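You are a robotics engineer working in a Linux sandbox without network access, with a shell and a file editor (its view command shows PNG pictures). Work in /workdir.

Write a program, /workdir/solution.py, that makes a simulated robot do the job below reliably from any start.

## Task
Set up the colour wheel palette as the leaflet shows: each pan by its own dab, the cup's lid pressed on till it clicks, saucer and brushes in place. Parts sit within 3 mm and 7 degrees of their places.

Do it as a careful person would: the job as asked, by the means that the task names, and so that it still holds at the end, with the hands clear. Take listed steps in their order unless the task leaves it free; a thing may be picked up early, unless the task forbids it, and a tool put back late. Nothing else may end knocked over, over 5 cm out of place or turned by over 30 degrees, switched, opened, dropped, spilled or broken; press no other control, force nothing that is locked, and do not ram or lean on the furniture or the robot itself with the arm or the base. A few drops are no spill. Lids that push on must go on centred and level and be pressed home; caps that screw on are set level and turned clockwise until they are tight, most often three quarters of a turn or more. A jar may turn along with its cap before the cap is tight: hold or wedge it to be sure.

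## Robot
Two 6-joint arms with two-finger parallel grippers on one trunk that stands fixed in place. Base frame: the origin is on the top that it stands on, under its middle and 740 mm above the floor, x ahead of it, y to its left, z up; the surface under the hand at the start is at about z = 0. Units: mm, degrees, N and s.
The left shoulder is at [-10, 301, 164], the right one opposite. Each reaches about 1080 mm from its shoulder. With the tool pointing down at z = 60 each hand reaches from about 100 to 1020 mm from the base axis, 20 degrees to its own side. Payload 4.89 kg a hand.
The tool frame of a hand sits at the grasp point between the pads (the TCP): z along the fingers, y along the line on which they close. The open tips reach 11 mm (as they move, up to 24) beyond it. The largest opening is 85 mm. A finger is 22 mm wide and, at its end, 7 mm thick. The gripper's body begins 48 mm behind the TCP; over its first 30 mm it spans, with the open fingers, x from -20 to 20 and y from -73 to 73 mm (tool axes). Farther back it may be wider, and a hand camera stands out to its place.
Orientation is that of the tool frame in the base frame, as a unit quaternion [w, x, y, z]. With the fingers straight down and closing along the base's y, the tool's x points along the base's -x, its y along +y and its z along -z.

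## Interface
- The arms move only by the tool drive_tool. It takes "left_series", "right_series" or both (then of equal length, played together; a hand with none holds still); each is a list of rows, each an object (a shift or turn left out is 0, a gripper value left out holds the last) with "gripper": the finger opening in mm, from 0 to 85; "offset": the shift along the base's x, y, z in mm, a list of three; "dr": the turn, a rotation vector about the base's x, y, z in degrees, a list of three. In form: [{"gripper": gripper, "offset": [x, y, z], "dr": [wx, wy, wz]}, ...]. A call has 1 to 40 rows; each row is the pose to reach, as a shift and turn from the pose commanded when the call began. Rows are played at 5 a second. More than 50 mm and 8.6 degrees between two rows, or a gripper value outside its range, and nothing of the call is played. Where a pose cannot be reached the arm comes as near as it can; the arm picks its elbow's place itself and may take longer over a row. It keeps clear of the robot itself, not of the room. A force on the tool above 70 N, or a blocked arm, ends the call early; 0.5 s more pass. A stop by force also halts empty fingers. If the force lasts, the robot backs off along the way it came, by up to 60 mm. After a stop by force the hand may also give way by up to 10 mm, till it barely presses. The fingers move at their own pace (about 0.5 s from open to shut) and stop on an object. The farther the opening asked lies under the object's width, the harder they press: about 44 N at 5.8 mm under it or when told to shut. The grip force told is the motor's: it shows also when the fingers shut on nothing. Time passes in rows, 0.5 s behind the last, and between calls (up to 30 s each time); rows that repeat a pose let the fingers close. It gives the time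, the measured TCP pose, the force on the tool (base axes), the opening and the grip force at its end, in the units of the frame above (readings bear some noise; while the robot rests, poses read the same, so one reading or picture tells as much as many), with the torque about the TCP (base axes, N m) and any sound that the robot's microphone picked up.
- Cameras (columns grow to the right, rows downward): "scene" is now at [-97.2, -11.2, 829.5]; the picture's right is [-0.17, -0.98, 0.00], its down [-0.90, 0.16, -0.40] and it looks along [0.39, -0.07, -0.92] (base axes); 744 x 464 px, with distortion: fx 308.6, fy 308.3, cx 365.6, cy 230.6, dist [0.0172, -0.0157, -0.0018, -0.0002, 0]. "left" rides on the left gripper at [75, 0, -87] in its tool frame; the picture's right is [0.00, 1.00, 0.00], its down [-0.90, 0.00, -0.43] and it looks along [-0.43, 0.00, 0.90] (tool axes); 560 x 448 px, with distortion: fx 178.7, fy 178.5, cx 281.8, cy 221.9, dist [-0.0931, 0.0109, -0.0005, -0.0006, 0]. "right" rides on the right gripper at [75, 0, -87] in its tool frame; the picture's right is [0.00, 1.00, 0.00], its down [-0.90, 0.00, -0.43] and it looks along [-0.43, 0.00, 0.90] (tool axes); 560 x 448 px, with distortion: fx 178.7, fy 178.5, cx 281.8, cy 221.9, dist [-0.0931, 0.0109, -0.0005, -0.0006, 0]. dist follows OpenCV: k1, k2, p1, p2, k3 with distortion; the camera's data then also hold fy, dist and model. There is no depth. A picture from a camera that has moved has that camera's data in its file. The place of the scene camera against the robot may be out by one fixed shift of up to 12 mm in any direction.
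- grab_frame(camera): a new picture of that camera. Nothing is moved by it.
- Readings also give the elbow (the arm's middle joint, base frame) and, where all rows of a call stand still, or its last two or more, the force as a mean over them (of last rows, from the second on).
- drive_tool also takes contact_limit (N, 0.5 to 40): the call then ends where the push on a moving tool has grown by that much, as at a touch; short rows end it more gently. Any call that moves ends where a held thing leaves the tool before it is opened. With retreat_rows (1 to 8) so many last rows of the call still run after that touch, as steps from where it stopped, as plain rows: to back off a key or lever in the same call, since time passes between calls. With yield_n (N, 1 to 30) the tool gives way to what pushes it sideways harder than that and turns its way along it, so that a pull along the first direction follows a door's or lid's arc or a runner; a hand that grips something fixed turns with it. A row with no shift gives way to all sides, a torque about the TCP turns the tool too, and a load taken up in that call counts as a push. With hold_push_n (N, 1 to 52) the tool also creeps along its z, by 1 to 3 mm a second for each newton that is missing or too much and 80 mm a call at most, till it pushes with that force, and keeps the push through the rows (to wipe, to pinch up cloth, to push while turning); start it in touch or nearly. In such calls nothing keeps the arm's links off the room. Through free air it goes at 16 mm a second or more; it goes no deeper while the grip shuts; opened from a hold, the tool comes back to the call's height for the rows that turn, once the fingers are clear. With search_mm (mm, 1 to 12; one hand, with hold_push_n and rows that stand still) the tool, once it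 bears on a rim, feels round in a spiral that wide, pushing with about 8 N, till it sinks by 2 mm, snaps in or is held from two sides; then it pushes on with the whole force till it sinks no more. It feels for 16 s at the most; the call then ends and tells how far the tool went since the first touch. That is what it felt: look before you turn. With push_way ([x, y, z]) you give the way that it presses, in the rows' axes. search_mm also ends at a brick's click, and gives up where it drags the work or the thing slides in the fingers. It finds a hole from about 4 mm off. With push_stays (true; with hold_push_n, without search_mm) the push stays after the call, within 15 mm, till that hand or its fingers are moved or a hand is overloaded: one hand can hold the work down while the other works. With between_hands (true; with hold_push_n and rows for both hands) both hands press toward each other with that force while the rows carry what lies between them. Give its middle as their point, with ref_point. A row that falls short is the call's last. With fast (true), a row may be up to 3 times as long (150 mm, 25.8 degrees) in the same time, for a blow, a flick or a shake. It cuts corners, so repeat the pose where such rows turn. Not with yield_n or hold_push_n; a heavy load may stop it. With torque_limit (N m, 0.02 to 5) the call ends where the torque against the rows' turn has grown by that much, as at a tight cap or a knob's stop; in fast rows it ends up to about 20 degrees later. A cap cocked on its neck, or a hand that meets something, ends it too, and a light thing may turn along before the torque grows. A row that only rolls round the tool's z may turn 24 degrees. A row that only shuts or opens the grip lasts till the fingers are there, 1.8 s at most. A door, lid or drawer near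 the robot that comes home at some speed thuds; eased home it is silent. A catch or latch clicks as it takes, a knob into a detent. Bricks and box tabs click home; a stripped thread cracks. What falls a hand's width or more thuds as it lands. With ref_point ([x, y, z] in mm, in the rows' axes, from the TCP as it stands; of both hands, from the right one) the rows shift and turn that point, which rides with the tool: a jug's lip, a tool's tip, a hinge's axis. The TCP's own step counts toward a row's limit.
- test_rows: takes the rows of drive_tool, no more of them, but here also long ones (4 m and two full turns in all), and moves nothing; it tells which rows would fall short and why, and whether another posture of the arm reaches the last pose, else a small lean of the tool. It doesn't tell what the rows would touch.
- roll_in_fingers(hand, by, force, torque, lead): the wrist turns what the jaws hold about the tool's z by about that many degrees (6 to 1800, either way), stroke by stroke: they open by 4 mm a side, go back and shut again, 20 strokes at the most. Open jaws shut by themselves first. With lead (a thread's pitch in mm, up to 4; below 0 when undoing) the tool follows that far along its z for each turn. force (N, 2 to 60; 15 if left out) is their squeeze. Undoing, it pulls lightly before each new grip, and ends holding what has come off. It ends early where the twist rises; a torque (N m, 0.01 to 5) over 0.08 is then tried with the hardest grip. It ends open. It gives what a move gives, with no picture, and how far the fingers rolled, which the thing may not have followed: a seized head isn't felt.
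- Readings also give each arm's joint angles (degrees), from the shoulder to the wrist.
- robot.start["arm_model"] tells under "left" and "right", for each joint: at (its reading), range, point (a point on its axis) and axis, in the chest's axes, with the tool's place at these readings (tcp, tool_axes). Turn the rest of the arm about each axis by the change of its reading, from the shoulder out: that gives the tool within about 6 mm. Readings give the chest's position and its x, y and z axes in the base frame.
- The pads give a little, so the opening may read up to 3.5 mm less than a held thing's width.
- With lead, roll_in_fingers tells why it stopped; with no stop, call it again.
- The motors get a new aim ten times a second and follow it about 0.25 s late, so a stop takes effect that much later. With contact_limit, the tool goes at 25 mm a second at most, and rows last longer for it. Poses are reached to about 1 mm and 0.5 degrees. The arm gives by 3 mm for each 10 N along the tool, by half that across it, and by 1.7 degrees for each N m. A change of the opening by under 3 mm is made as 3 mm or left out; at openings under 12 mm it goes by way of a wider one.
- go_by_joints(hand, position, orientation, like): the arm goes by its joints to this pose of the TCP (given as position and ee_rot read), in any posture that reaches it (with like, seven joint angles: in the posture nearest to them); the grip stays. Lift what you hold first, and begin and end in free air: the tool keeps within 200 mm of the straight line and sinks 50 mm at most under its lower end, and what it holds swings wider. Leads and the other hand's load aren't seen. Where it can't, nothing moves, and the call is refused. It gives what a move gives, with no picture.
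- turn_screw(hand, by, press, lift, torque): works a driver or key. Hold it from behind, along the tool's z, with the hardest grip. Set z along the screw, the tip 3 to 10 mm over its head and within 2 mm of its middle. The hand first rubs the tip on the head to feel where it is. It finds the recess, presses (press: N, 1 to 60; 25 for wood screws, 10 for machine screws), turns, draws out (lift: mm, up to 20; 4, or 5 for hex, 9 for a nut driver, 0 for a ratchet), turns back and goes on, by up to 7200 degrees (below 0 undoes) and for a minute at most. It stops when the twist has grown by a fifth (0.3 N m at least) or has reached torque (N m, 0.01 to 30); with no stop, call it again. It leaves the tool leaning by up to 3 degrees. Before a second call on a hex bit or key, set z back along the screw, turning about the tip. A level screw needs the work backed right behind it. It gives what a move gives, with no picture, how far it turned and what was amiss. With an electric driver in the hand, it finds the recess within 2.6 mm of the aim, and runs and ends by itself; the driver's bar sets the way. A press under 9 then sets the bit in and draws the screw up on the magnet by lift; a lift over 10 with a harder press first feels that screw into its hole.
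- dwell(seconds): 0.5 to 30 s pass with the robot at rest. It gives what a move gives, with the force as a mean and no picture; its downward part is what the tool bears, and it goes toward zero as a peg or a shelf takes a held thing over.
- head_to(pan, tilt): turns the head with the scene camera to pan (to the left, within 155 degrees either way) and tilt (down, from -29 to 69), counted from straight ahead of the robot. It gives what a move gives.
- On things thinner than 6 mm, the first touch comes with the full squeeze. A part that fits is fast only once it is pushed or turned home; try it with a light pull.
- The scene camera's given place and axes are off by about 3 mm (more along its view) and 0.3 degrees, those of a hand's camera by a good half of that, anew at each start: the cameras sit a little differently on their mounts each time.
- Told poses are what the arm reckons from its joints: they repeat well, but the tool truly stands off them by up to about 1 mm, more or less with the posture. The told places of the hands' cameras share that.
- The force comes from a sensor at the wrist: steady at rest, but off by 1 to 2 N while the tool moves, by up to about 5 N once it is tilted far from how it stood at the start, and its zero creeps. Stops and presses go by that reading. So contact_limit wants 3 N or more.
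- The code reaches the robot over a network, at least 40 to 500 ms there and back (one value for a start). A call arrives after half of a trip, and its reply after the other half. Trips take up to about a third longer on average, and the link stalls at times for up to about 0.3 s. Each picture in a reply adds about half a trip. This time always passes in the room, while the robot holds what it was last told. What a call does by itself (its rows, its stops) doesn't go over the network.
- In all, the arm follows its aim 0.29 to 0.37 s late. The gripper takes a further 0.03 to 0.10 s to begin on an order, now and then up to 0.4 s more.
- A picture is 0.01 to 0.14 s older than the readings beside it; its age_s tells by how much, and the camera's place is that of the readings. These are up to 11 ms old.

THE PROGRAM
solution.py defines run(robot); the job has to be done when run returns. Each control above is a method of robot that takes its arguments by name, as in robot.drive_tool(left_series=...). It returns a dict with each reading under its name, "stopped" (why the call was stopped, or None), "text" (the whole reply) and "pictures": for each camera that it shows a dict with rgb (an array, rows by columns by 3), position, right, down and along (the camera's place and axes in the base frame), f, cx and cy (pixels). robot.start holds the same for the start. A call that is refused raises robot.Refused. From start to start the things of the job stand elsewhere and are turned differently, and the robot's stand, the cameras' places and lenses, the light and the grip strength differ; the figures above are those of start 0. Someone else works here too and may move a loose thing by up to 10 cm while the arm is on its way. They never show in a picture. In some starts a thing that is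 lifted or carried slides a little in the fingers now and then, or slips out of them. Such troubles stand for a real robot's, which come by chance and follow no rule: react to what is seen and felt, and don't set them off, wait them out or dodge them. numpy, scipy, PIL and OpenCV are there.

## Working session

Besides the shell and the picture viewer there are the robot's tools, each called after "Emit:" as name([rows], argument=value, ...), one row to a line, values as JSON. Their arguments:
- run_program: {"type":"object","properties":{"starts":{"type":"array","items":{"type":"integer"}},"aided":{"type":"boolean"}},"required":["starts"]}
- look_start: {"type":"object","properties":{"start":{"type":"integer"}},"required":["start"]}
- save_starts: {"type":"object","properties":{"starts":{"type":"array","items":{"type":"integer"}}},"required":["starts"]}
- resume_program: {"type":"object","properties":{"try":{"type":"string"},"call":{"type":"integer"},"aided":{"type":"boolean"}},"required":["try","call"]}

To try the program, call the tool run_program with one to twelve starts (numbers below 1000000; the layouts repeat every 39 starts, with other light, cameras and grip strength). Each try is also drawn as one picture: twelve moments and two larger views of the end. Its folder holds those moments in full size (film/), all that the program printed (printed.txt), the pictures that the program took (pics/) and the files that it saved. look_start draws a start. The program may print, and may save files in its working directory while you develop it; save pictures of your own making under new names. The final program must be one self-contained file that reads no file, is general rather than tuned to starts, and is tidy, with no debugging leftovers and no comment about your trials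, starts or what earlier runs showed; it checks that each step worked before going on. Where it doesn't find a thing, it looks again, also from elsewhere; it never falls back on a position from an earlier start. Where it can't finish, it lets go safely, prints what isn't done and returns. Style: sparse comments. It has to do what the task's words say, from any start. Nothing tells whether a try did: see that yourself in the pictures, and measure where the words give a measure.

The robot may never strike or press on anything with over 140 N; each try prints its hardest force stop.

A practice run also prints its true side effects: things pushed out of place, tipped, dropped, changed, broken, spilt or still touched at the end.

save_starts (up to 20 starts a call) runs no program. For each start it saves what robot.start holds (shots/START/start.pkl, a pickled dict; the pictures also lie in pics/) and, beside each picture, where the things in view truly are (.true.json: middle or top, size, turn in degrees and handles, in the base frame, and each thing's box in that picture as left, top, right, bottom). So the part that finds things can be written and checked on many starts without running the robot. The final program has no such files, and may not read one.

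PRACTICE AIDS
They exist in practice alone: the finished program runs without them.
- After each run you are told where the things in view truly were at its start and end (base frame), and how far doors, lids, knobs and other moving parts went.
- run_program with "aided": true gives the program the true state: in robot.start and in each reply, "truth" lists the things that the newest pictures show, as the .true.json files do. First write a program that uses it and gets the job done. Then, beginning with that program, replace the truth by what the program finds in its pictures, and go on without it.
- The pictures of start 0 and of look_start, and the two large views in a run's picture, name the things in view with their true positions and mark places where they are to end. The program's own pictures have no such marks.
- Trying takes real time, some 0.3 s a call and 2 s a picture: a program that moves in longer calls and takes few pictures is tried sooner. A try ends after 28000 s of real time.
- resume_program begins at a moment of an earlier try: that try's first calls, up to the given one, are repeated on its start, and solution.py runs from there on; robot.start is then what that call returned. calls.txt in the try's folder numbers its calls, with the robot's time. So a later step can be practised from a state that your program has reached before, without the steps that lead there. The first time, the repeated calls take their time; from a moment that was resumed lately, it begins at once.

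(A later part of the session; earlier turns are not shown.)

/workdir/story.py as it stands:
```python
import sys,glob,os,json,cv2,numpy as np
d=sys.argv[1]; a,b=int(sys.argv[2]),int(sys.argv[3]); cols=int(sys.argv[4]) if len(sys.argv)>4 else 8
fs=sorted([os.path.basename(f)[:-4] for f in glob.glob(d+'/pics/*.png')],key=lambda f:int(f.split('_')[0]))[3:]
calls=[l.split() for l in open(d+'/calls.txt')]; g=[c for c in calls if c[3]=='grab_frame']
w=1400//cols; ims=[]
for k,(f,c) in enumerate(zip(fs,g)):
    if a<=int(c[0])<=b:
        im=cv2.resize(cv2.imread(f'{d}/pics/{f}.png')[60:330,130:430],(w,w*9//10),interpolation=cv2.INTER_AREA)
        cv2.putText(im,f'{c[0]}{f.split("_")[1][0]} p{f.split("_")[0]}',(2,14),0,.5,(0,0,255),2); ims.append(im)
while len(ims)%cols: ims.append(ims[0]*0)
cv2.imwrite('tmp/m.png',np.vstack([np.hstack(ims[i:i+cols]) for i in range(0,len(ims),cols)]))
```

View /workdir/tmp/endm.png

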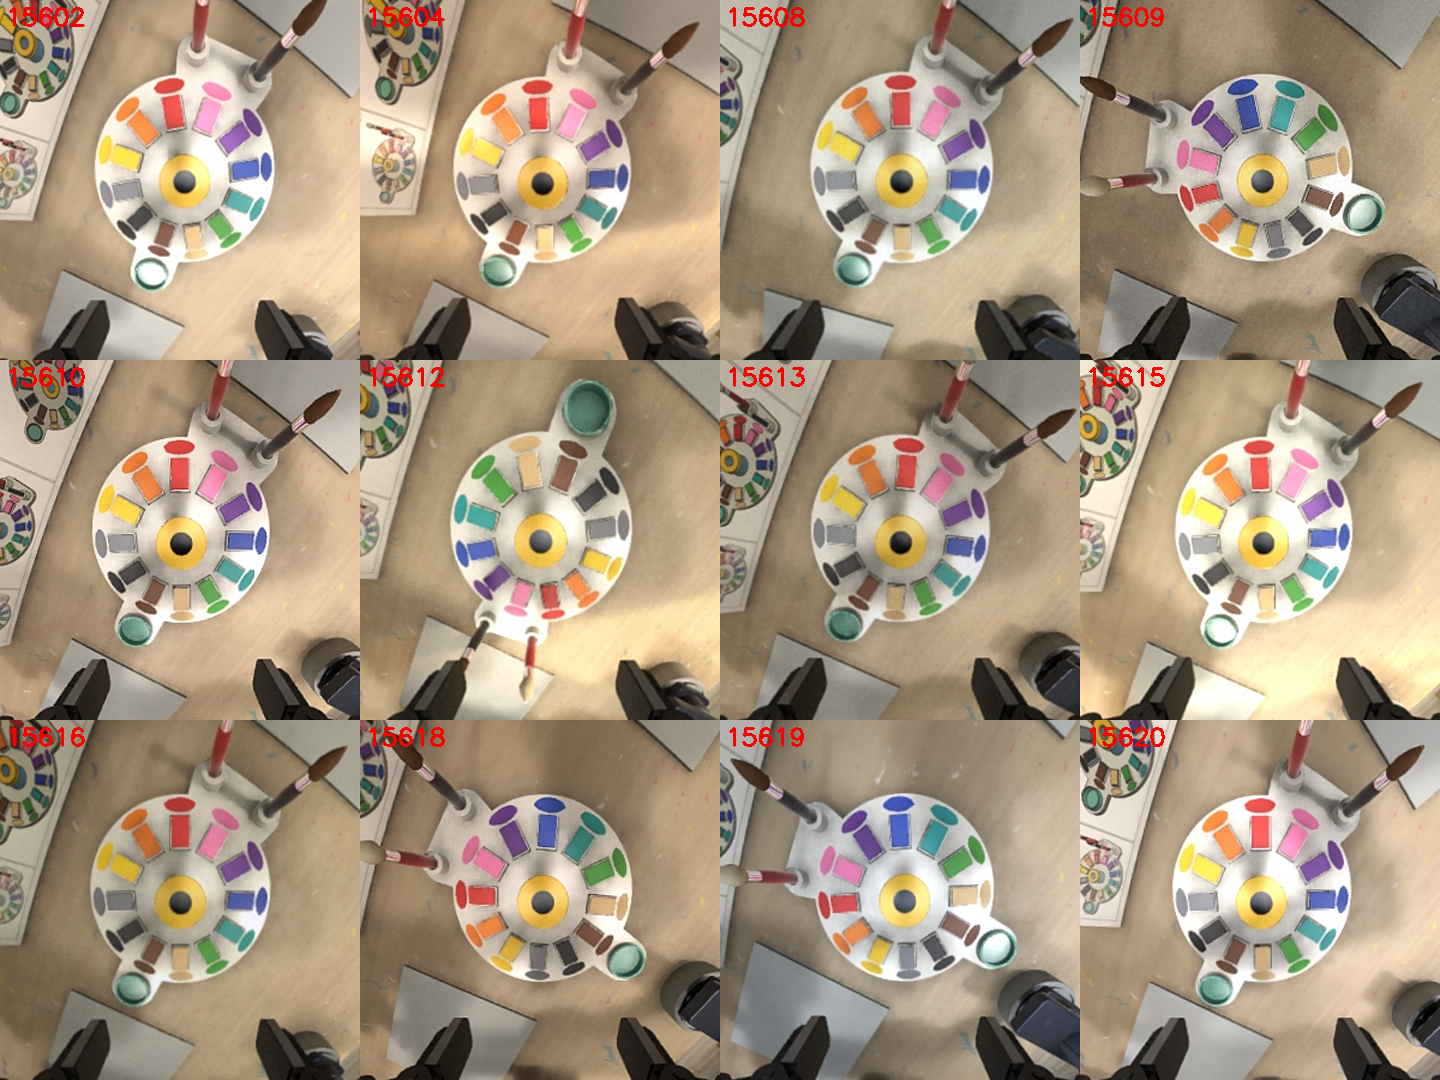

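Emit:
run_program(starts=[15621,15623,15624,15625,15626,15628,15629,15630,15632,15634,15637,15638])

```text
start 15621: the program ran to its end; ended at 865 s after 566 calls; force stops 0; side effects: none; picture: runs/060_start15621/film.png
truly, at the start (base frame, mm): colour wheel palette middle [311.0, -129.0, 18.0], turned -95.0 degrees; blue paint pan middle [236.0, 249.0, 14.0], turned -26.0 degrees; orange paint pan middle [172.0, 201.0, 11.0], turned -92.0 degrees; black paint pan middle [189.0, 126.0, 14.0], turned -101.0 degrees; green paint pan middle [318.0, 288.0, 13.0], turned 96.0 degrees; pink paint pan middle [287.0, 180.0, 14.0], turned -1.0 degrees; grey paint pan middle [270.0, 111.0, 14.0], turned -29.0 degrees; red paint pan middle [193.0, -341.0, 14.0], turned -134.0 degrees; teal paint pan middle [208.0, -432.0, 14.0], turned -79.0 degrees; brown paint pan middle [258.0, -538.0, 11.0], turned -12.0 degrees; yellow paint pan middle [249.0, -342.0, 14.0], turned 115.0 degrees; purple paint pan middle [297.0, -421.0, 14.0], turned -154.0 degrees; beige paint pan middle [287.0, -488.0, 14.0], turned 11.0 degrees; wash brush middle [362.0, -432.0, 76.0], turned -90.0 degrees; quill brush middle [362.0, -494.0, 76.0], turned -90.0 degrees; water cup middle [362.0, 112.0, 28.0], turned -90.0 degrees
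truly, at the end (base frame, mm): colour wheel palette middle [310.0, -128.0, 18.0], turned -96.0 degrees; blue paint pan middle [243.0, -168.0, 17.0], turned -156.0 degrees; orange paint pan middle [366.0, -182.0, 17.0], turned -36.0 degrees; black paint pan middle [352.0, -81.0, 17.0], turned -126.0 degrees; green paint pan middle [251.0, -97.0, 17.0], turned 144.0 degrees; pink paint pan middle [301.0, -211.0, 17.0], turned -96.0 degrees; grey paint pan middle [374.0, -110.0, 17.0], turned 24.0 degrees; red paint pan middle [337.0, -205.0, 17.0], turned -66.0 degrees; teal paint pan middle [237.0, -131.0, 17.0], turned -6.0 degrees; brown paint pan middle [316.0, -68.0, 17.0], turned 84.0 degrees; yellow paint pan middle [380.0, -147.0, 17.0], turned 174.0 degrees; purple paint pan middle [266.0, -198.0, 17.0], turned -127.0 degrees; beige paint pan middle [280.0, -73.0, 17.0], turned 114.0 degrees; wash brush middle [328.0, -266.0, 79.0], turned -86.0 degrees; quill brush middle [261.0, -258.0, 79.0], turned -66.0 degrees; water cup middle [308.0, -139.0, 31.0], turned -86.0 degrees
saucer: stopped while lifting
Everything is in its place.

start 15623: the program ran to its end; ended at 775 s after 540 calls; force stops 0; side effects: none; picture: runs/060_start15623/film.png
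truly, at the start (base frame, mm): colour wheel palette middle [311.0, -19.0, 18.0], turned -90.0 degrees; blue paint pan middle [195.0, 349.0, 14.0], turned -71.0 degrees; orange paint pan middle [203.0, 284.0, 14.0], turned -68.0 degrees; black paint pan middle [175.0, 221.0, 12.0], turned -22.0 degrees; green paint pan middle [284.0, 363.0, 14.0], turned -148.0 degrees; pink paint pan middle [258.0, 273.0, 14.0], turned 133.0 degrees; grey paint pan middle [286.0, 200.0, 14.0], turned 0.0 degrees; red paint pan middle [204.0, -218.0, 14.0], turned 59.0 degrees; teal paint pan middle [217.0, -320.0, 14.0], turned -12.0 degrees; brown paint pan middle [217.0, -371.0, 14.0], turned 162.0 degrees; yellow paint pan middle [267.0, -241.0, 14.0], turned 109.0 degrees; purple paint pan middle [315.0, -313.0, 14.0], turned 146.0 degrees; beige paint pan middle [321.0, -428.0, 13.0], turned 52.0 degrees; wash brush middle [362.0, -332.0, 76.0], turned -90.0 degrees; quill brush middle [362.0, -394.0, 76.0], turned -90.0 degrees; water cup middle [349.0, 216.0, 28.0], turned 13.0 degrees
truly, at the end (base frame, mm): colour wheel palette middle [311.0, -21.0, 18.0], turned -90.0 degrees; blue paint pan middle [249.0, -68.0, 17.0], turned 29.0 degrees; orange paint pan middle [373.0, -68.0, 17.0], turned -30.0 degrees; black paint pan middle [348.0, 30.0, 17.0], turned -121.0 degrees; green paint pan middle [249.0, 4.0, 17.0], turned 149.0 degrees; pink paint pan middle [311.0, -104.0, 17.0], turned 90.0 degrees; grey paint pan middle [374.0, 3.0, 17.0], turned 30.0 degrees; red paint pan middle [347.0, -94.0, 17.0], turned -61.0 degrees; teal paint pan middle [239.0, -32.0, 17.0], turned -2.0 degrees; brown paint pan middle [312.0, 39.0, 17.0], turned -90.0 degrees; yellow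 paint pan middle [383.0, -33.0, 17.0], turned 180.0 degrees; purple paint pan middle [274.0, -94.0, 17.0], turned 59.0 degrees; beige paint pan middle [275.0, 30.0, 17.0], turned 119.0 degrees; wash brush middle [343.0, -156.0, 79.0], turned -80.0 degrees; quill brush middle [277.0, -156.0, 79.0], turned -80.0 degrees; water cup middle [311.0, -33.0, 31.0], turned 22.0 degrees
Everything is in its place.

start 15624: the program ran to its end; ended at 870 s after 537 calls; force stops 0; side effects: none; picture: runs/060_start15624/film.png
truly, at the start (base frame, mm): colour wheel palette middle [274.0, 8.0, 18.0], turned -5.0 degrees; blue paint pan middle [186.0, 385.0, 12.0], turned -39.0 degrees; orange paint pan middle [177.0, 293.0, 14.0], turned 65.0 degrees; black paint pan middle [170.0, 215.0, 12.0], turned 93.0 degrees; green paint pan middle [315.0, 397.0, 8.0], turned -177.0 degrees; pink paint pan middle [267.0, 279.0, 14.0], turned 79.0 degrees; grey paint pan middle [297.0, 221.0, 14.0], turned 176.0 degrees; red paint pan middle [237.0, -226.0, 14.0], turned -6.0 degrees; yellow paint pan middle [283.0, -205.0, 13.0], turned -59.0 degrees; purple paint pan middle [288.0, -299.0, 14.0], turned -43.0 degrees; beige paint pan middle [294.0, -401.0, 14.0], turned -168.0 degrees; wash brush middle [374.0, -315.0, 76.0], turned -81.0 degrees; quill brush middle [383.0, -376.0, 76.0], turned -81.0 degrees; water cup middle [394.0, 221.0, 28.0], turned -37.0 degrees; glazed saucer middle [362.0, -236.0, 15.0], turned -81.0 degrees; splash lid middle [405.0, 364.0, 10.0], turned -41.0 degrees
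truly, at the end (base frame, mm): colour wheel palette middle [273.0, 8.0, 18.0], turned -5.0 degrees; blue paint pan middle [316.0, -58.0, 17.0], turned -64.0 degrees; orange paint pan middle [326.0, 66.0, 17.0], turned -125.0 degrees; black paint pan middle [226.0, 48.0, 17.0], turned 145.0 degrees; green paint pan middle [244.0, -53.0, 17.0], turned 55.0 degrees; pink paint pan middle [357.0, 1.0, 17.0], turned -5.0 degrees; grey paint pan middle [254.0, 72.0, 17.0], turned 116.0 degrees; red paint pan middle [350.0, 38.0, 17.0], turned 25.0 degrees; teal paint pan middle [279.0, -65.0, 17.0], turned -96.0 degrees; brown paint pan middle [213.0, 13.0, 17.0], turned 175.0 degrees; yellow paint pan middle [290.0, 79.0, 17.0], turned -95.0 degrees; purple paint pan middle [344.0, -34.0, 17.0], turned -35.0 degrees; beige paint pan middle [219.0, -24.0, 17.0], turned -155.0 degrees; wash brush middle [410.0, 30.0, 79.0], turned -88.0 degrees; quill brush middle [405.0, -36.0, 79.0], turned -87.0 degrees; water cup middle [285.0, 8.0, 31.0], turned -82.0 degrees
Everything is in its place.

start 15625: the program ran to its end; ended at 730 s after 553 calls; force stops 0; side effects: none; picture: runs/060_start15625/film.png
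truly, at the start (base frame, mm): colour wheel palette middle [302.0, -20.0, 18.0], turned -90.0 degrees; blue paint pan middle [249.0, 367.0, 14.0], turned -40.0 degrees; orange paint pan middle [235.0, 294.0, 14.0], turned -130.0 degrees; black paint pan middle [231.0, 235.0, 14.0], turned -147.0 degrees; green paint pan middle [337.0, 390.0, 13.0], turned 80.0 degrees; pink paint pan middle [287.0, 280.0, 14.0], turned -1.0 degrees; grey paint pan middle [327.0, 170.0, 13.0], turned 89.0 degrees; red paint pan middle [176.0, -209.0, 11.0], turned -116.0 degrees; teal paint pan middle [232.0, -306.0, 14.0], turned 50.0 degrees; yellow paint pan middle [325.0, -231.0, 14.0], turned 120.0 degrees; purple paint pan middle [277.0, -357.0, 14.0], turned -93.0 degrees; beige paint pan middle [296.0, -435.0, 11.0], turned -168.0 degrees; wash brush middle [362.0, -332.0, 76.0], turned -90.0 degrees; quill brush middle [362.0, -394.0, 76.0], turned -90.0 degrees; water cup middle [415.0, 192.0, 26.0], turned 0.0 degrees; glazed saucer middle [396.0, -232.0, 15.0], turned -180.0 degrees
truly, at the end (base frame, mm): colour wheel palette middle [301.0, -20.0, 18.0], turned -90.0 degrees; blue paint pan middle [239.0, -69.0, 17.0], turned 30.0 degrees; orange paint pan middle [364.0, -67.0, 17.0], turned 150.0 degrees; black paint pan middle [337.0, 31.0, 17.0], turned -119.0 degrees; green paint pan middle [240.0, 4.0, 17.0], turned 150.0 degrees; pink paint pan middle [302.0, -104.0, 17.0], turned -90.0 degrees; grey paint pan middle [364.0, 5.0, 17.0], turned -150.0 degrees; red paint pan middle [338.0, -94.0, 17.0], turned -60.0 degrees; teal paint pan middle [230.0, -32.0, 17.0], turned 0.0 degrees; brown paint pan middle [302.0, 40.0, 17.0], turned -90.0 degrees;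 yellow paint pan middle [374.0, -32.0, 17.0], turned -180.0 degrees; purple paint pan middle [266.0, -94.0, 17.0], turned -120.0 degrees; beige paint pan middle [265.0, 31.0, 17.0], turned 120.0 degrees; wash brush middle [335.0, -155.0, 79.0], turned -60.0 degrees; quill brush middle [270.0, -156.0, 79.0], turned -79.0 degrees; water cup middle [302.0, -31.0, 31.0], turned 10.0 degrees
beige pan: stopped on the way: stopped in row 7 (right hand): the held thing left the tool; the commanded pose is now the measured one
Everything is in its place.

start 15626: the program ran to its end; ended at 1017 s after 632 calls; force stops 0; side effects: none; picture: runs/060_start15626/film.png
truly, at the start (base frame, mm): colour wheel palette middle [248.0, 1.0, 18.0], turned -88.0 degrees; orange paint pan middle [201.0, 265.0, 14.0], turned 138.0 degrees; black paint pan middle [232.0, 207.0, 14.0], turned 152.0 degrees; green paint pan middle [305.0, 389.0, 14.0], turned -96.0 degrees; pink paint pan middle [276.0, 269.0, 14.0], turned -128.0 degrees; grey paint pan middle [288.0, 208.0, 14.0], turned -138.0 degrees; red paint pan middle [231.0, -214.0, 12.0], turned -170.0 degrees; brown paint pan middle [235.0, -431.0, 14.0], turned -165.0 degrees; yellow paint pan middle [291.0, -260.0, 14.0], turned -8.0 degrees; purple paint pan middle [277.0, -311.0, 14.0], turned 96.0 degrees; beige paint pan middle [283.0, -424.0, 14.0], turned -78.0 degrees; wash brush middle [365.0, -340.0, 76.0], turned -90.0 degrees; quill brush middle [365.0, -402.0, 76.0], turned -90.0 degrees; water cup middle [381.0, 249.0, 28.0], turned -40.0 degrees; glazed saucer middle [359.0, -229.0, 15.0], turned -166.0 degrees; splash lid middle [391.0, 334.0, 12.0], turned 147.0 degrees
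truly, at the end (base frame, mm): colour wheel palette middle [245.0, -4.0, 18.0], turned -86.0 degrees; blue paint pan middle [186.0, -55.0, 17.0], turned -146.0 degrees; orange paint pan middle [310.0, -48.0, 17.0], turned 154.0 degrees; black paint pan middle [277.0, 48.0, 17.0], turned 64.0 degrees; green paint pan middle [181.0, 16.0, 17.0], turned -26.0 degrees; pink paint pan middle [250.0, -88.0, 17.0], turned 94.0 degrees; grey paint pan middle [305.0, 24.0, 17.0], turned -147.0 degrees; red paint pan middle [285.0, -76.0, 17.0], turned -57.0 degrees; teal paint pan middle [173.0, -21.0, 17.0], turned 4.0 degrees; brown paint pan middle [241.0, 56.0, 17.0], turned 94.0 degrees; yellow paint pan middle [317.0, -11.0, 17.0], turned 4.0 degrees; purple paint pan middle [214.0, -80.0, 17.0], turned 64.0 degrees; beige paint pan middle [206.0, 44.0, 17.0], turned -56.0 degrees; wash brush middle [286.0, -138.0, 79.0], turned -96.0 degrees; quill brush middle [221.0, -142.0, 79.0], turned -96.0 degrees; water cup middle [245.0, -17.0, 31.0], turned -46.0 degrees
orange pan: it is not where it was
Everything is in its place.

start 15628: the program ran to its end; ended at 859 s after 581 calls; force stops 0; side effects: none; picture: runs/060_start15628/film.png
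truly, at the start (base frame, mm): colour wheel palette middle [253.0, -40.0, 18.0], turned -11.0 degrees; blue paint pan middle [246.0, 352.0, 14.0], turned -143.0 degrees; orange paint pan middle [230.0, 261.0, 14.0], turned 17.0 degrees; black paint pan middle [250.0, 160.0, 13.0], turned 105.0 degrees; green paint pan middle [292.0, 386.0, 12.0], turned -88.0 degrees; pink paint pan middle [289.0, 271.0, 14.0], turned 0.0 degrees; grey paint pan middle [301.0, 170.0, 14.0], turned 100.0 degrees; red paint pan middle [241.0, -294.0, 14.0], turned 109.0 degrees; teal paint pan middle [231.0, -368.0, 14.0], turned -55.0 degrees; brown paint pan middle [250.0, -435.0, 14.0], turned 166.0 degrees; yellow paint pan middle [297.0, -278.0, 14.0], turned -7.0 degrees; purple paint pan middle [303.0, -365.0, 14.0], turned -156.0 degrees; beige paint pan middle [329.0, -418.0, 14.0], turned 95.0 degrees; wash brush middle [373.0, -357.0, 76.0], turned -89.0 degrees; quill brush middle [374.0, -419.0, 76.0], turned -89.0 degrees; water cup middle [366.0, 204.0, 28.0], turned -89.0 degrees
truly, at the end (base frame, mm): colour wheel palette middle [253.0, -40.0, 18.0], turned -11.0 degrees; blue paint pan middle [288.0, -110.0, 17.0], turned 109.0 degrees; orange paint pan middle [312.0, 12.0, 17.0], turned -131.0 degrees; black paint pan middle [210.0, 5.0, 17.0], turned -41.0 degrees; green paint pan middle [218.0, -97.0, 17.0], turned 49.0 degrees; pink paint pan middle [335.0, -55.0, 17.0], turned -11.0 degrees; grey paint pan middle [242.0, 26.0, 17.0], turned 109.0 degrees; red paint pan middle [333.0, -18.0, 17.0], turned 19.0 degrees; teal paint pan middle [251.0, -112.0, 17.0], turned -101.0 degrees; brown paint pan middle [194.0, -28.0, 17.0], turned 169.0 degrees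; yellow paint pan middle [278.0, 29.0, 17.0], turned 78.0 degrees; purple paint pan middle [319.0, -89.0, 17.0], turned 139.0 degrees; beige paint pan middle [197.0, -65.0, 17.0], turned -161.0 degrees; wash brush middle [393.0, -32.0, 79.0], turned -79.0 degrees; quill brush middle [380.0, -98.0, 79.0], turned -64.0 degrees; water cup middle [264.0, -42.0, 31.0], turned -79.0 degrees
purple pan: the hand stopped short of the grip
Everything is in its place.

start 15629: the program ran to its end; ended at 973 s after 603 calls; force stops 0; side effects: none; picture: runs/060_start15629/film.png
truly, at the start (base frame, mm): colour wheel palette middle [300.0, -27.0, 18.0], turned -95.0 degrees; blue paint pan middle [229.0, 393.0, 12.0], turned 3.0 degrees; orange paint pan middle [199.0, 294.0, 14.0], turned -79.0 degrees; black paint pan middle [217.0, 212.0, 14.0], turned 12.0 degrees; green paint pan middle [269.0, 319.0, 14.0], turned -170.0 degrees; pink paint pan middle [279.0, 253.0, 14.0], turned 51.0 degrees; grey paint pan middle [281.0, 190.0, 14.0], turned 62.0 degrees; red paint pan middle [179.0, -231.0, 13.0], turned -155.0 degrees; teal paint pan middle [171.0, -337.0, 11.0], turned -93.0 degrees; brown paint pan middle [181.0, -435.0, 12.0], turned -72.0 degrees; yellow paint pan middle [302.0, -250.0, 14.0], turned 71.0 degrees; purple paint pan middle [324.0, -308.0, 14.0], turned 75.0 degrees; beige paint pan middle [251.0, -437.0, 12.0], turned 115.0 degrees; wash brush middle [362.0, -332.0, 76.0], turned -90.0 degrees; quill brush middle [362.0, -394.0, 76.0], turned -90.0 degrees; water cup middle [366.0, 194.0, 28.0], turned 179.0 degrees
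truly, at the end (base frame, mm): colour wheel palette middle [296.0, -26.0, 18.0], turned -96.0 degrees; blue paint pan middle [229.0, -66.0, 17.0], turned -156.0 degrees; orange paint pan middle [353.0, -80.0, 17.0], turned 144.0 degrees; black paint pan middle [337.0, 21.0, 17.0], turned 54.0 degrees; green paint pan middle [236.0, 5.0, 17.0], turned 144.0 degrees; pink paint pan middle [287.0, -108.0, 17.0], turned -96.0 degrees; grey paint pan middle [360.0, -8.0, 17.0], turned 24.0 degrees; red paint pan middle [324.0, -103.0, 17.0], turned 114.0 degrees; teal paint pan middle [223.0, -29.0, 17.0], turned -6.0 degrees; brown paint pan middle [302.0, 34.0, 17.0], turned -96.0 degrees; yellow paint pan middle [366.0, -45.0, 17.0], turned -6.0 degrees; purple paint pan middle [253.0, -96.0, 17.0], turned 54.0 degrees; beige paint pan middle [266.0, 28.0, 17.0], turned 114.0 degrees; wash brush middle [315.0, -163.0, 79.0], turned -85.0 degrees; quill brush middle [249.0, -157.0, 79.0], turned -86.0 degrees; water cup middle [296.0, -37.0, 31.0], turned -177.0 degrees
blue pan: the grip missed (37.1 mm)
Everything is in its place.

start 15630: the program ran to its end; ended at 881 s after 592 calls; force stops 0; side effects: none; picture: runs/060_start15630/film.png
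truly, at the start (base frame, mm): colour wheel palette middle [302.0, -120.0, 18.0], turned -90.0 degrees; blue paint pan middle [171.0, 263.0, 11.0], turned 98.0 degrees; orange paint pan middle [226.0, 159.0, 14.0], turned 13.0 degrees; black paint pan middle [213.0, 71.0, 12.0], turned -81.0 degrees; green paint pan middle [269.0, 271.0, 14.0], turned 145.0 degrees; pink paint pan middle [321.0, 172.0, 14.0], turned -156.0 degrees; grey paint pan middle [287.0, 114.0, 14.0], turned 3.0 degrees; red paint pan middle [171.0, -349.0, 12.0], turned 58.0 degrees; teal paint pan middle [227.0, -444.0, 14.0], turned -22.0 degrees; brown paint pan middle [173.0, -487.0, 12.0], turned 67.0 degrees; yellow paint pan middle [280.0, -309.0, 13.0], turned 117.0 degrees; purple paint pan middle [305.0, -414.0, 14.0], turned -159.0 degrees; beige paint pan middle [283.0, -520.0, 14.0], turned -99.0 degrees; wash brush middle [362.0, -432.0, 76.0], turned -90.0 degrees; quill brush middle [362.0, -494.0, 76.0], turned -90.0 degrees; water cup middle [362.0, 114.0, 28.0], turned -90.0 degrees
truly, at the end (base frame, mm): colour wheel palette middle [299.0, -124.0, 18.0], turned -91.0 degrees; blue paint pan middle [237.0, -171.0, 17.0], turned -151.0 degrees; orange paint pan middle [361.0, -172.0, 17.0], turned -31.0 degrees; black paint pan middle [335.0, -74.0, 17.0], turned -121.0 degrees; green paint pan middle [237.0, -98.0, 17.0], turned 149.0 degrees; pink paint pan middle [298.0, -207.0, 17.0], turned -91.0 degrees; grey paint pan middle [362.0, -100.0, 17.0], turned 29.0 degrees; red paint pan middle [334.0, -198.0, 17.0], turned 120.0 degrees; teal paint pan middle [227.0, -134.0, 17.0], turned -1.0 degrees; brown paint pan middle [299.0, -64.0, 17.0], turned 90.0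 degrees; yellow paint pan middle [371.0, -137.0, 17.0], turned 179.0 degrees; purple paint pan middle [262.0, -197.0, 17.0], turned -121.0 degrees; beige paint pan middle [263.0, -72.0, 17.0], turned -61.0 degrees; wash brush middle [331.0, -259.0, 79.0], turned -81.0 degrees; quill brush middle [264.0, -258.0, 79.0], turned -40.0 degrees; water cup middle [298.0, -136.0, 31.0], turned -79.0 degrees
blue pan: it is not where it was
Everything is in its place.

start 15632: the program ran to its end; ended at 1092 s after 785 calls; force stops 0; side effects: none; picture: runs/060_start15632/film.png
truly, at the start (base frame, mm): colour wheel palette middle [302.0, -70.0, 18.0], turned -90.0 degrees; blue paint pan middle [188.0, 350.0, 13.0], turned 70.0 degrees; orange paint pan middle [210.0, 230.0, 14.0], turned -64.0 degrees; black paint pan middle [217.0, 173.0, 14.0], turned 12.0 degrees; green paint pan middle [265.0, 352.0, 13.0], turned 128.0 degrees; pink paint pan middle [334.0, 190.0, 14.0], turned -87.0 degrees; grey paint pan middle [287.0, 173.0, 14.0], turned 4.0 degrees; red paint pan middle [198.0, -316.0, 14.0], turned 35.0 degrees; teal paint pan middle [176.0, -375.0, 13.0], turned 150.0 degrees; brown paint pan middle [228.0, -470.0, 14.0], turned 36.0 degrees; yellow paint pan middle [281.0, -256.0, 12.0], turned 23.0 degrees; purple paint pan middle [299.0, -391.0, 14.0], turned 48.0 degrees; beige paint pan middle [318.0, -466.0, 14.0], turned 15.0 degrees; wash brush middle [362.0, -382.0, 76.0], turned -90.0 degrees; quill brush middle [362.0, -444.0, 76.0], turned -90.0 degrees; water cup middle [414.0, 140.0, 26.0], turned 71.0 degrees
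truly, at the end (base frame, mm): colour wheel palette middle [301.0, -70.0, 18.0], turned -91.0 degrees; blue paint pan middle [238.0, -117.0, 17.0], turned 28.0 degrees; orange paint pan middle [363.0, -119.0, 17.0], turned -31.0 degrees; black paint pan middle [338.0, -21.0, 17.0], turned -121.0 degrees; green paint pan middle [239.0, -45.0, 17.0], turned 149.0 degrees; pink paint pan middle [300.0, -154.0, 17.0], turned -92.0 degrees; grey paint pan middle [364.0, -47.0, 17.0], turned 28.0 degrees; red paint pan middle [336.0, -144.0, 17.0], turned 119.0 degrees; teal paint pan middle [230.0, -80.0, 17.0], turned -1.0 degrees; brown paint pan middle [302.0, -10.0, 17.0], turned 89.0 degrees; yellow paint pan middle [373.0, -83.0, 17.0], turned -1.0 degrees; purple paint pan middle [264.0, -144.0, 17.0], turned 60.0 degrees; beige paint pan middle [266.0, -20.0, 17.0], turned 118.0 degrees; wash brush middle [332.0, -207.0, 79.0], turned -83.0 degrees; quill brush middle [265.0, -205.0, 79.0], turned -71.0 degrees; water cup middle [301.0, -83.0, 31.0], turned 79.0 degrees
survey: the palette is not in sight
brown pan: stopped on the way: None
brown pan: it is not where it was
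saucer: it is not where it was
Everything is in its place.

start 15634: the program ran to its end; ended at 809 s after 582 calls; force stops 0; side effects: none; picture: runs/060_start15634/film.png
truly, at the start (base frame, mm): colour wheel palette middle [302.0, -20.0, 18.0], turned -90.0 degrees; blue paint pan middle [200.0, 381.0, 14.0], turned 68.0 degrees; orange paint pan middle [213.0, 298.0, 14.0], turned -8.0 degrees; black paint pan middle [197.0, 196.0, 14.0], turned -86.0 degrees; green paint pan middle [277.0, 333.0, 14.0], turned 112.0 degrees; pink paint pan middle [318.0, 271.0, 14.0], turned -74.0 degrees; grey paint pan middle [240.0, 182.0, 13.0], turned 52.0 degrees; red paint pan middle [173.0, -225.0, 12.0], turned -118.0 degrees; brown paint pan middle [207.0, -397.0, 14.0], turned -119.0 degrees; yellow paint pan middle [317.0, -204.0, 11.0], turned 171.0 degrees; purple paint pan middle [312.0, -325.0, 14.0], turned -83.0 degrees; beige paint pan middle [266.0, -402.0, 14.0], turned 161.0 degrees; wash brush middle [362.0, -332.0, 76.0], turned -90.0 degrees; quill brush middle [362.0, -394.0, 76.0], turned -90.0 degrees; water cup middle [401.0, 232.0, 26.0], turned -88.0 degrees; glazed saucer middle [385.0, -259.0, 15.0], turned 117.0 degrees
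truly, at the end (base frame, mm): colour wheel palette middle [301.0, -24.0, 18.0], turned -90.0 degrees; blue paint pan middle [238.0, -71.0, 17.0], turned 30.0 degrees; orange paint pan middle [363.0, -71.0, 17.0], turned 150.0 degrees; black paint pan middle [336.0, 27.0, 17.0], turned -120.0 degrees; green paint pan middle [239.0, 0.0, 17.0], turned 150.0 degrees; pink paint pan middle [301.0, -107.0, 17.0], turned -90.0 degrees; grey paint pan middle [364.0, 1.0, 17.0], turned 30.0 degrees; red paint pan middle [337.0, -97.0, 17.0], turned 120.0 degrees; teal paint pan middle [229.0, -36.0, 17.0], turned 0.0 degrees; brown paint pan middle [301.0, 36.0, 17.0], turned -90.0 degrees; yellow paint pan middle [372.0, -36.0, 17.0], turned 180.0 degrees; purple paint pan middle [265.0, -97.0, 17.0], turned -120.0 degrees; beige paint pan middle [265.0, 26.0, 17.0], turned 120.0 degrees; wash brush middle [334.0, -159.0, 79.0], turned -79.0 degrees; quill brush middle [267.0, -159.0, 79.0], turned -60.0 degrees; water cup middle [301.0, -36.0, 31.0], turned -76.0 degrees
red pan: it is not where it was
red pan: it is not where it was
Everything is in its place.

start 15637: the program ran to its end; ended at 6303 s after 3744 calls; force stops 0; side effects: none; picture: runs/060_start15637/film.png
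truly, at the start (base frame, mm): colour wheel palette middle [235.0, -29.0, 18.0], turned -2.0 degrees; blue paint pan middle [198.0, 311.0, 14.0], turned 13.0 degrees; orange paint pan middle [205.0, 255.0, 14.0], turned 90.0 degrees; black paint pan middle [226.0, 178.0, 14.0], turned 24.0 degrees; green paint pan middle [207.0, 363.0, 12.0], turned -11.0 degrees; pink paint pan middle [281.0, 259.0, 14.0], turned 10.0 degrees; grey paint pan middle [296.0, 219.0, 14.0], turned 1.0 degrees; red paint pan middle [234.0, -207.0, 8.0], turned 178.0 degrees; teal paint pan middle [237.0, -302.0, 14.0], turned -98.0 degrees; brown paint pan middle [226.0, -399.0, 14.0], turned 50.0 degrees; yellow paint pan middle [294.0, -262.0, 14.0], turned -12.0 degrees; purple paint pan middle [296.0, -309.0, 14.0], turned -154.0 degrees; beige paint pan middle [285.0, -397.0, 14.0], turned 7.0 degrees; wash brush middle [363.0, -346.0, 76.0], turned -94.0 degrees; quill brush middle [359.0, -408.0, 76.0], turned -94.0 degrees; water cup middle [398.0, 220.0, 28.0], turned 82.0 degrees
truly, at the end (base frame, mm): colour wheel palette middle [229.0, -34.0, 18.0], turned -1.0 degrees; blue paint pan middle [276.0, -96.0, 17.0], turned 119.0 degrees; orange paint pan middle [278.0, 28.0, 17.0], turned -121.0 degrees; black paint pan middle [489.0, 356.0, 40.0], turned 57.0 degrees; green paint pan middle [204.0, -95.0, 17.0], turned -121.0 degrees; pink paint pan middle [312.0, -34.0, 17.0], turned -1.0 degrees; grey paint pan middle [491.0, 353.0, 8.0], turned 150.0 degrees; red paint pan middle [544.0, 409.0, 8.0], turned -60.0 degrees; teal paint pan middle [240.0, -105.0, 17.0], turned -91.0 degrees; brown paint pan middle [169.0, -32.0, 17.0], turned -1.0 degrees; yellow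 paint pan middle [491.0, 356.0, 24.0], turned 59.0 degrees; purple paint pan middle [302.0, -70.0, 17.0], turned 149.0 degrees; beige paint pan middle [178.0, -68.0, 17.0], turned 29.0 degrees; wash brush middle [365.0, -2.0, 79.0], turned -94.0 degrees; quill brush middle [364.0, -69.0, 79.0], turned -94.0 degrees; water cup middle [240.0, -33.0, 31.0], turned -101.0 degrees
orange pan: it is not where it was
orange pan: it is not where it was
orange pan: it is not where it was
pink pan: stopped on the way: stopped in row 4 (left hand): the held thing left the tool; the commanded pose is now the measured one
pink pan: it does not go in
pink pan: it slipped out of the fingers
pink pan: it is not where it was
grey pan: it is not where it was
grey pan: it is not where it was
grey pan: stopped while lifting
grey pan: it is not where it was
grey pan: it is not where it was
grey pan: it does not go in
grey pan: it slipped out of the fingers
black pan: it does not go in
black pan: it is not where it was
black pan: stopped on the way: stopped in row 21 (left hand): the held thing left the tool; the commanded pose is now the measured one
black pan: it is not where it was
black pan: the looks at it do not agree
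black pan: it is not where it was
black pan: the grip missed (17.6 mm)
cup: it is not where it was
cup: not found
cup: it does not go in
cup: it is not where it was
grey pan: the grip missed (17.6 mm)
grey pan: the grip missed (17.6 mm)
grey pan: it is not where it was
grey pan: it is not where it was
grey pan: it is not where it was
grey pan: it is not where it was
grey pan: it is not where it was
black pan: it is not where it was
saucer: it is not where it was
red pan: it is not where it was
red pan: its place cannot be reached with this grip
red pan: stopped while lifting
red pan: stopped while lifting
orange pan: it is not where it was
orange pan: the looks at it do not agree
orange pan: it is not where it was
yellow pan: it is not where it was
yellow pan: it is not where it was
yellow pan: it is not where it was
yellow pan: it is not where it was
yellow pan: it is not where it was
grey pan: it is not where it was
grey pan: it is not where it was
grey pan: it is not where it was
grey pan: it slipped out of the fingers
grey pan: it does not go in
black pan: it is not where it was
black pan: it is not where it was
black pan: it is not where it was
black pan: it is not where it was
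black pan: the grip missed (26.5 mm)
black pan: stopped on the way: None
black pan: it is not where it was
saucer: it is not where it was
saucer: it is not where it was
saucer: not found
saucer: not found
Not done: red pan, yellow pan, grey pan, black pan, lid, saucer

start 15638: the program ran to its end; ended at 700 s after 525 calls; force stops 0; side effects: none; picture: runs/060_start15638/film.png
truly, at the start (base frame, mm): colour wheel palette middle [317.0, -23.0, 18.0], turned -89.0 degrees; blue paint pan middle [212.0, 391.0, 13.0], turned -138.0 degrees; orange paint pan middle [214.0, 287.0, 14.0], turned -97.0 degrees; black paint pan middle [201.0, 240.0, 14.0], turned 151.0 degrees; green paint pan middle [299.0, 381.0, 14.0], turned 46.0 degrees; pink paint pan middle [272.0, 280.0, 14.0], turned -3.0 degrees; grey paint pan middle [271.0, 198.0, 14.0], turned -40.0 degrees; red paint pan middle [215.0, -232.0, 14.0], turned -105.0 degrees; teal paint pan middle [195.0, -297.0, 14.0], turned -68.0 degrees; brown paint pan middle [212.0, -366.0, 14.0], turned -12.0 degrees; yellow paint pan middle [287.0, -252.0, 14.0], turned -8.0 degrees; purple paint pan middle [306.0, -341.0, 14.0], turned 17.0 degrees; beige paint pan middle [234.0, -433.0, 12.0], turned -157.0 degrees; wash brush middle [362.0, -332.0, 76.0], turned -90.0 degrees; quill brush middle [362.0, -394.0, 76.0], turned -90.0 degrees; water cup middle [338.0, 193.0, 28.0], turned 146.0 degrees
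truly, at the end (base frame, mm): colour wheel palette middle [317.0, -24.0, 18.0], turned -89.0 degrees; blue paint pan middle [256.0, -74.0, 17.0], turned -149.0 degrees; orange paint pan middle [380.0, -70.0, 17.0], turned 151.0 degrees; black paint pan middle [352.0, 28.0, 17.0], turned 61.0 degrees; green paint pan middle [254.0, -1.0, 17.0], turned -28.0 degrees; pink paint pan middle [319.0, -108.0, 17.0], turned -88.0 degrees; grey paint pan middle [379.0, 1.0, 17.0], turned 32.0 degrees; red paint pan middle [355.0, -97.0, 17.0], turned -58.0 degrees; teal paint pan middle [246.0, -38.0, 17.0], turned 1.0 degrees; brown paint pan middle [315.0, 36.0, 17.0], turned 91.0 degrees; yellow paint pan middle [390.0, -34.0, 17.0], turned 2.0 degrees; purple paint pan middle [284.0, -99.0, 17.0], turned 61.0 degrees; beige paint pan middle [280.0, 25.0, 17.0], turned 121.0 degrees; wash brush middle [354.0, -158.0, 79.0], turned -98.0 degrees; quill brush middle [287.0, -160.0, 79.0], turned -98.0 degrees; water cup middle [318.0, -35.0, 31.0], turned 136.0 degrees
Everything is in its place.
```

```bash
cd /workdir && python3 story.py runs/060_start15637 0 260 8 && cp tmp/m.png tmp/m1.png; python3 story.py runs/060_start15637 260 520 8 && cp tmp/m.png tmp/m2.png
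```

```text
(no output)
```

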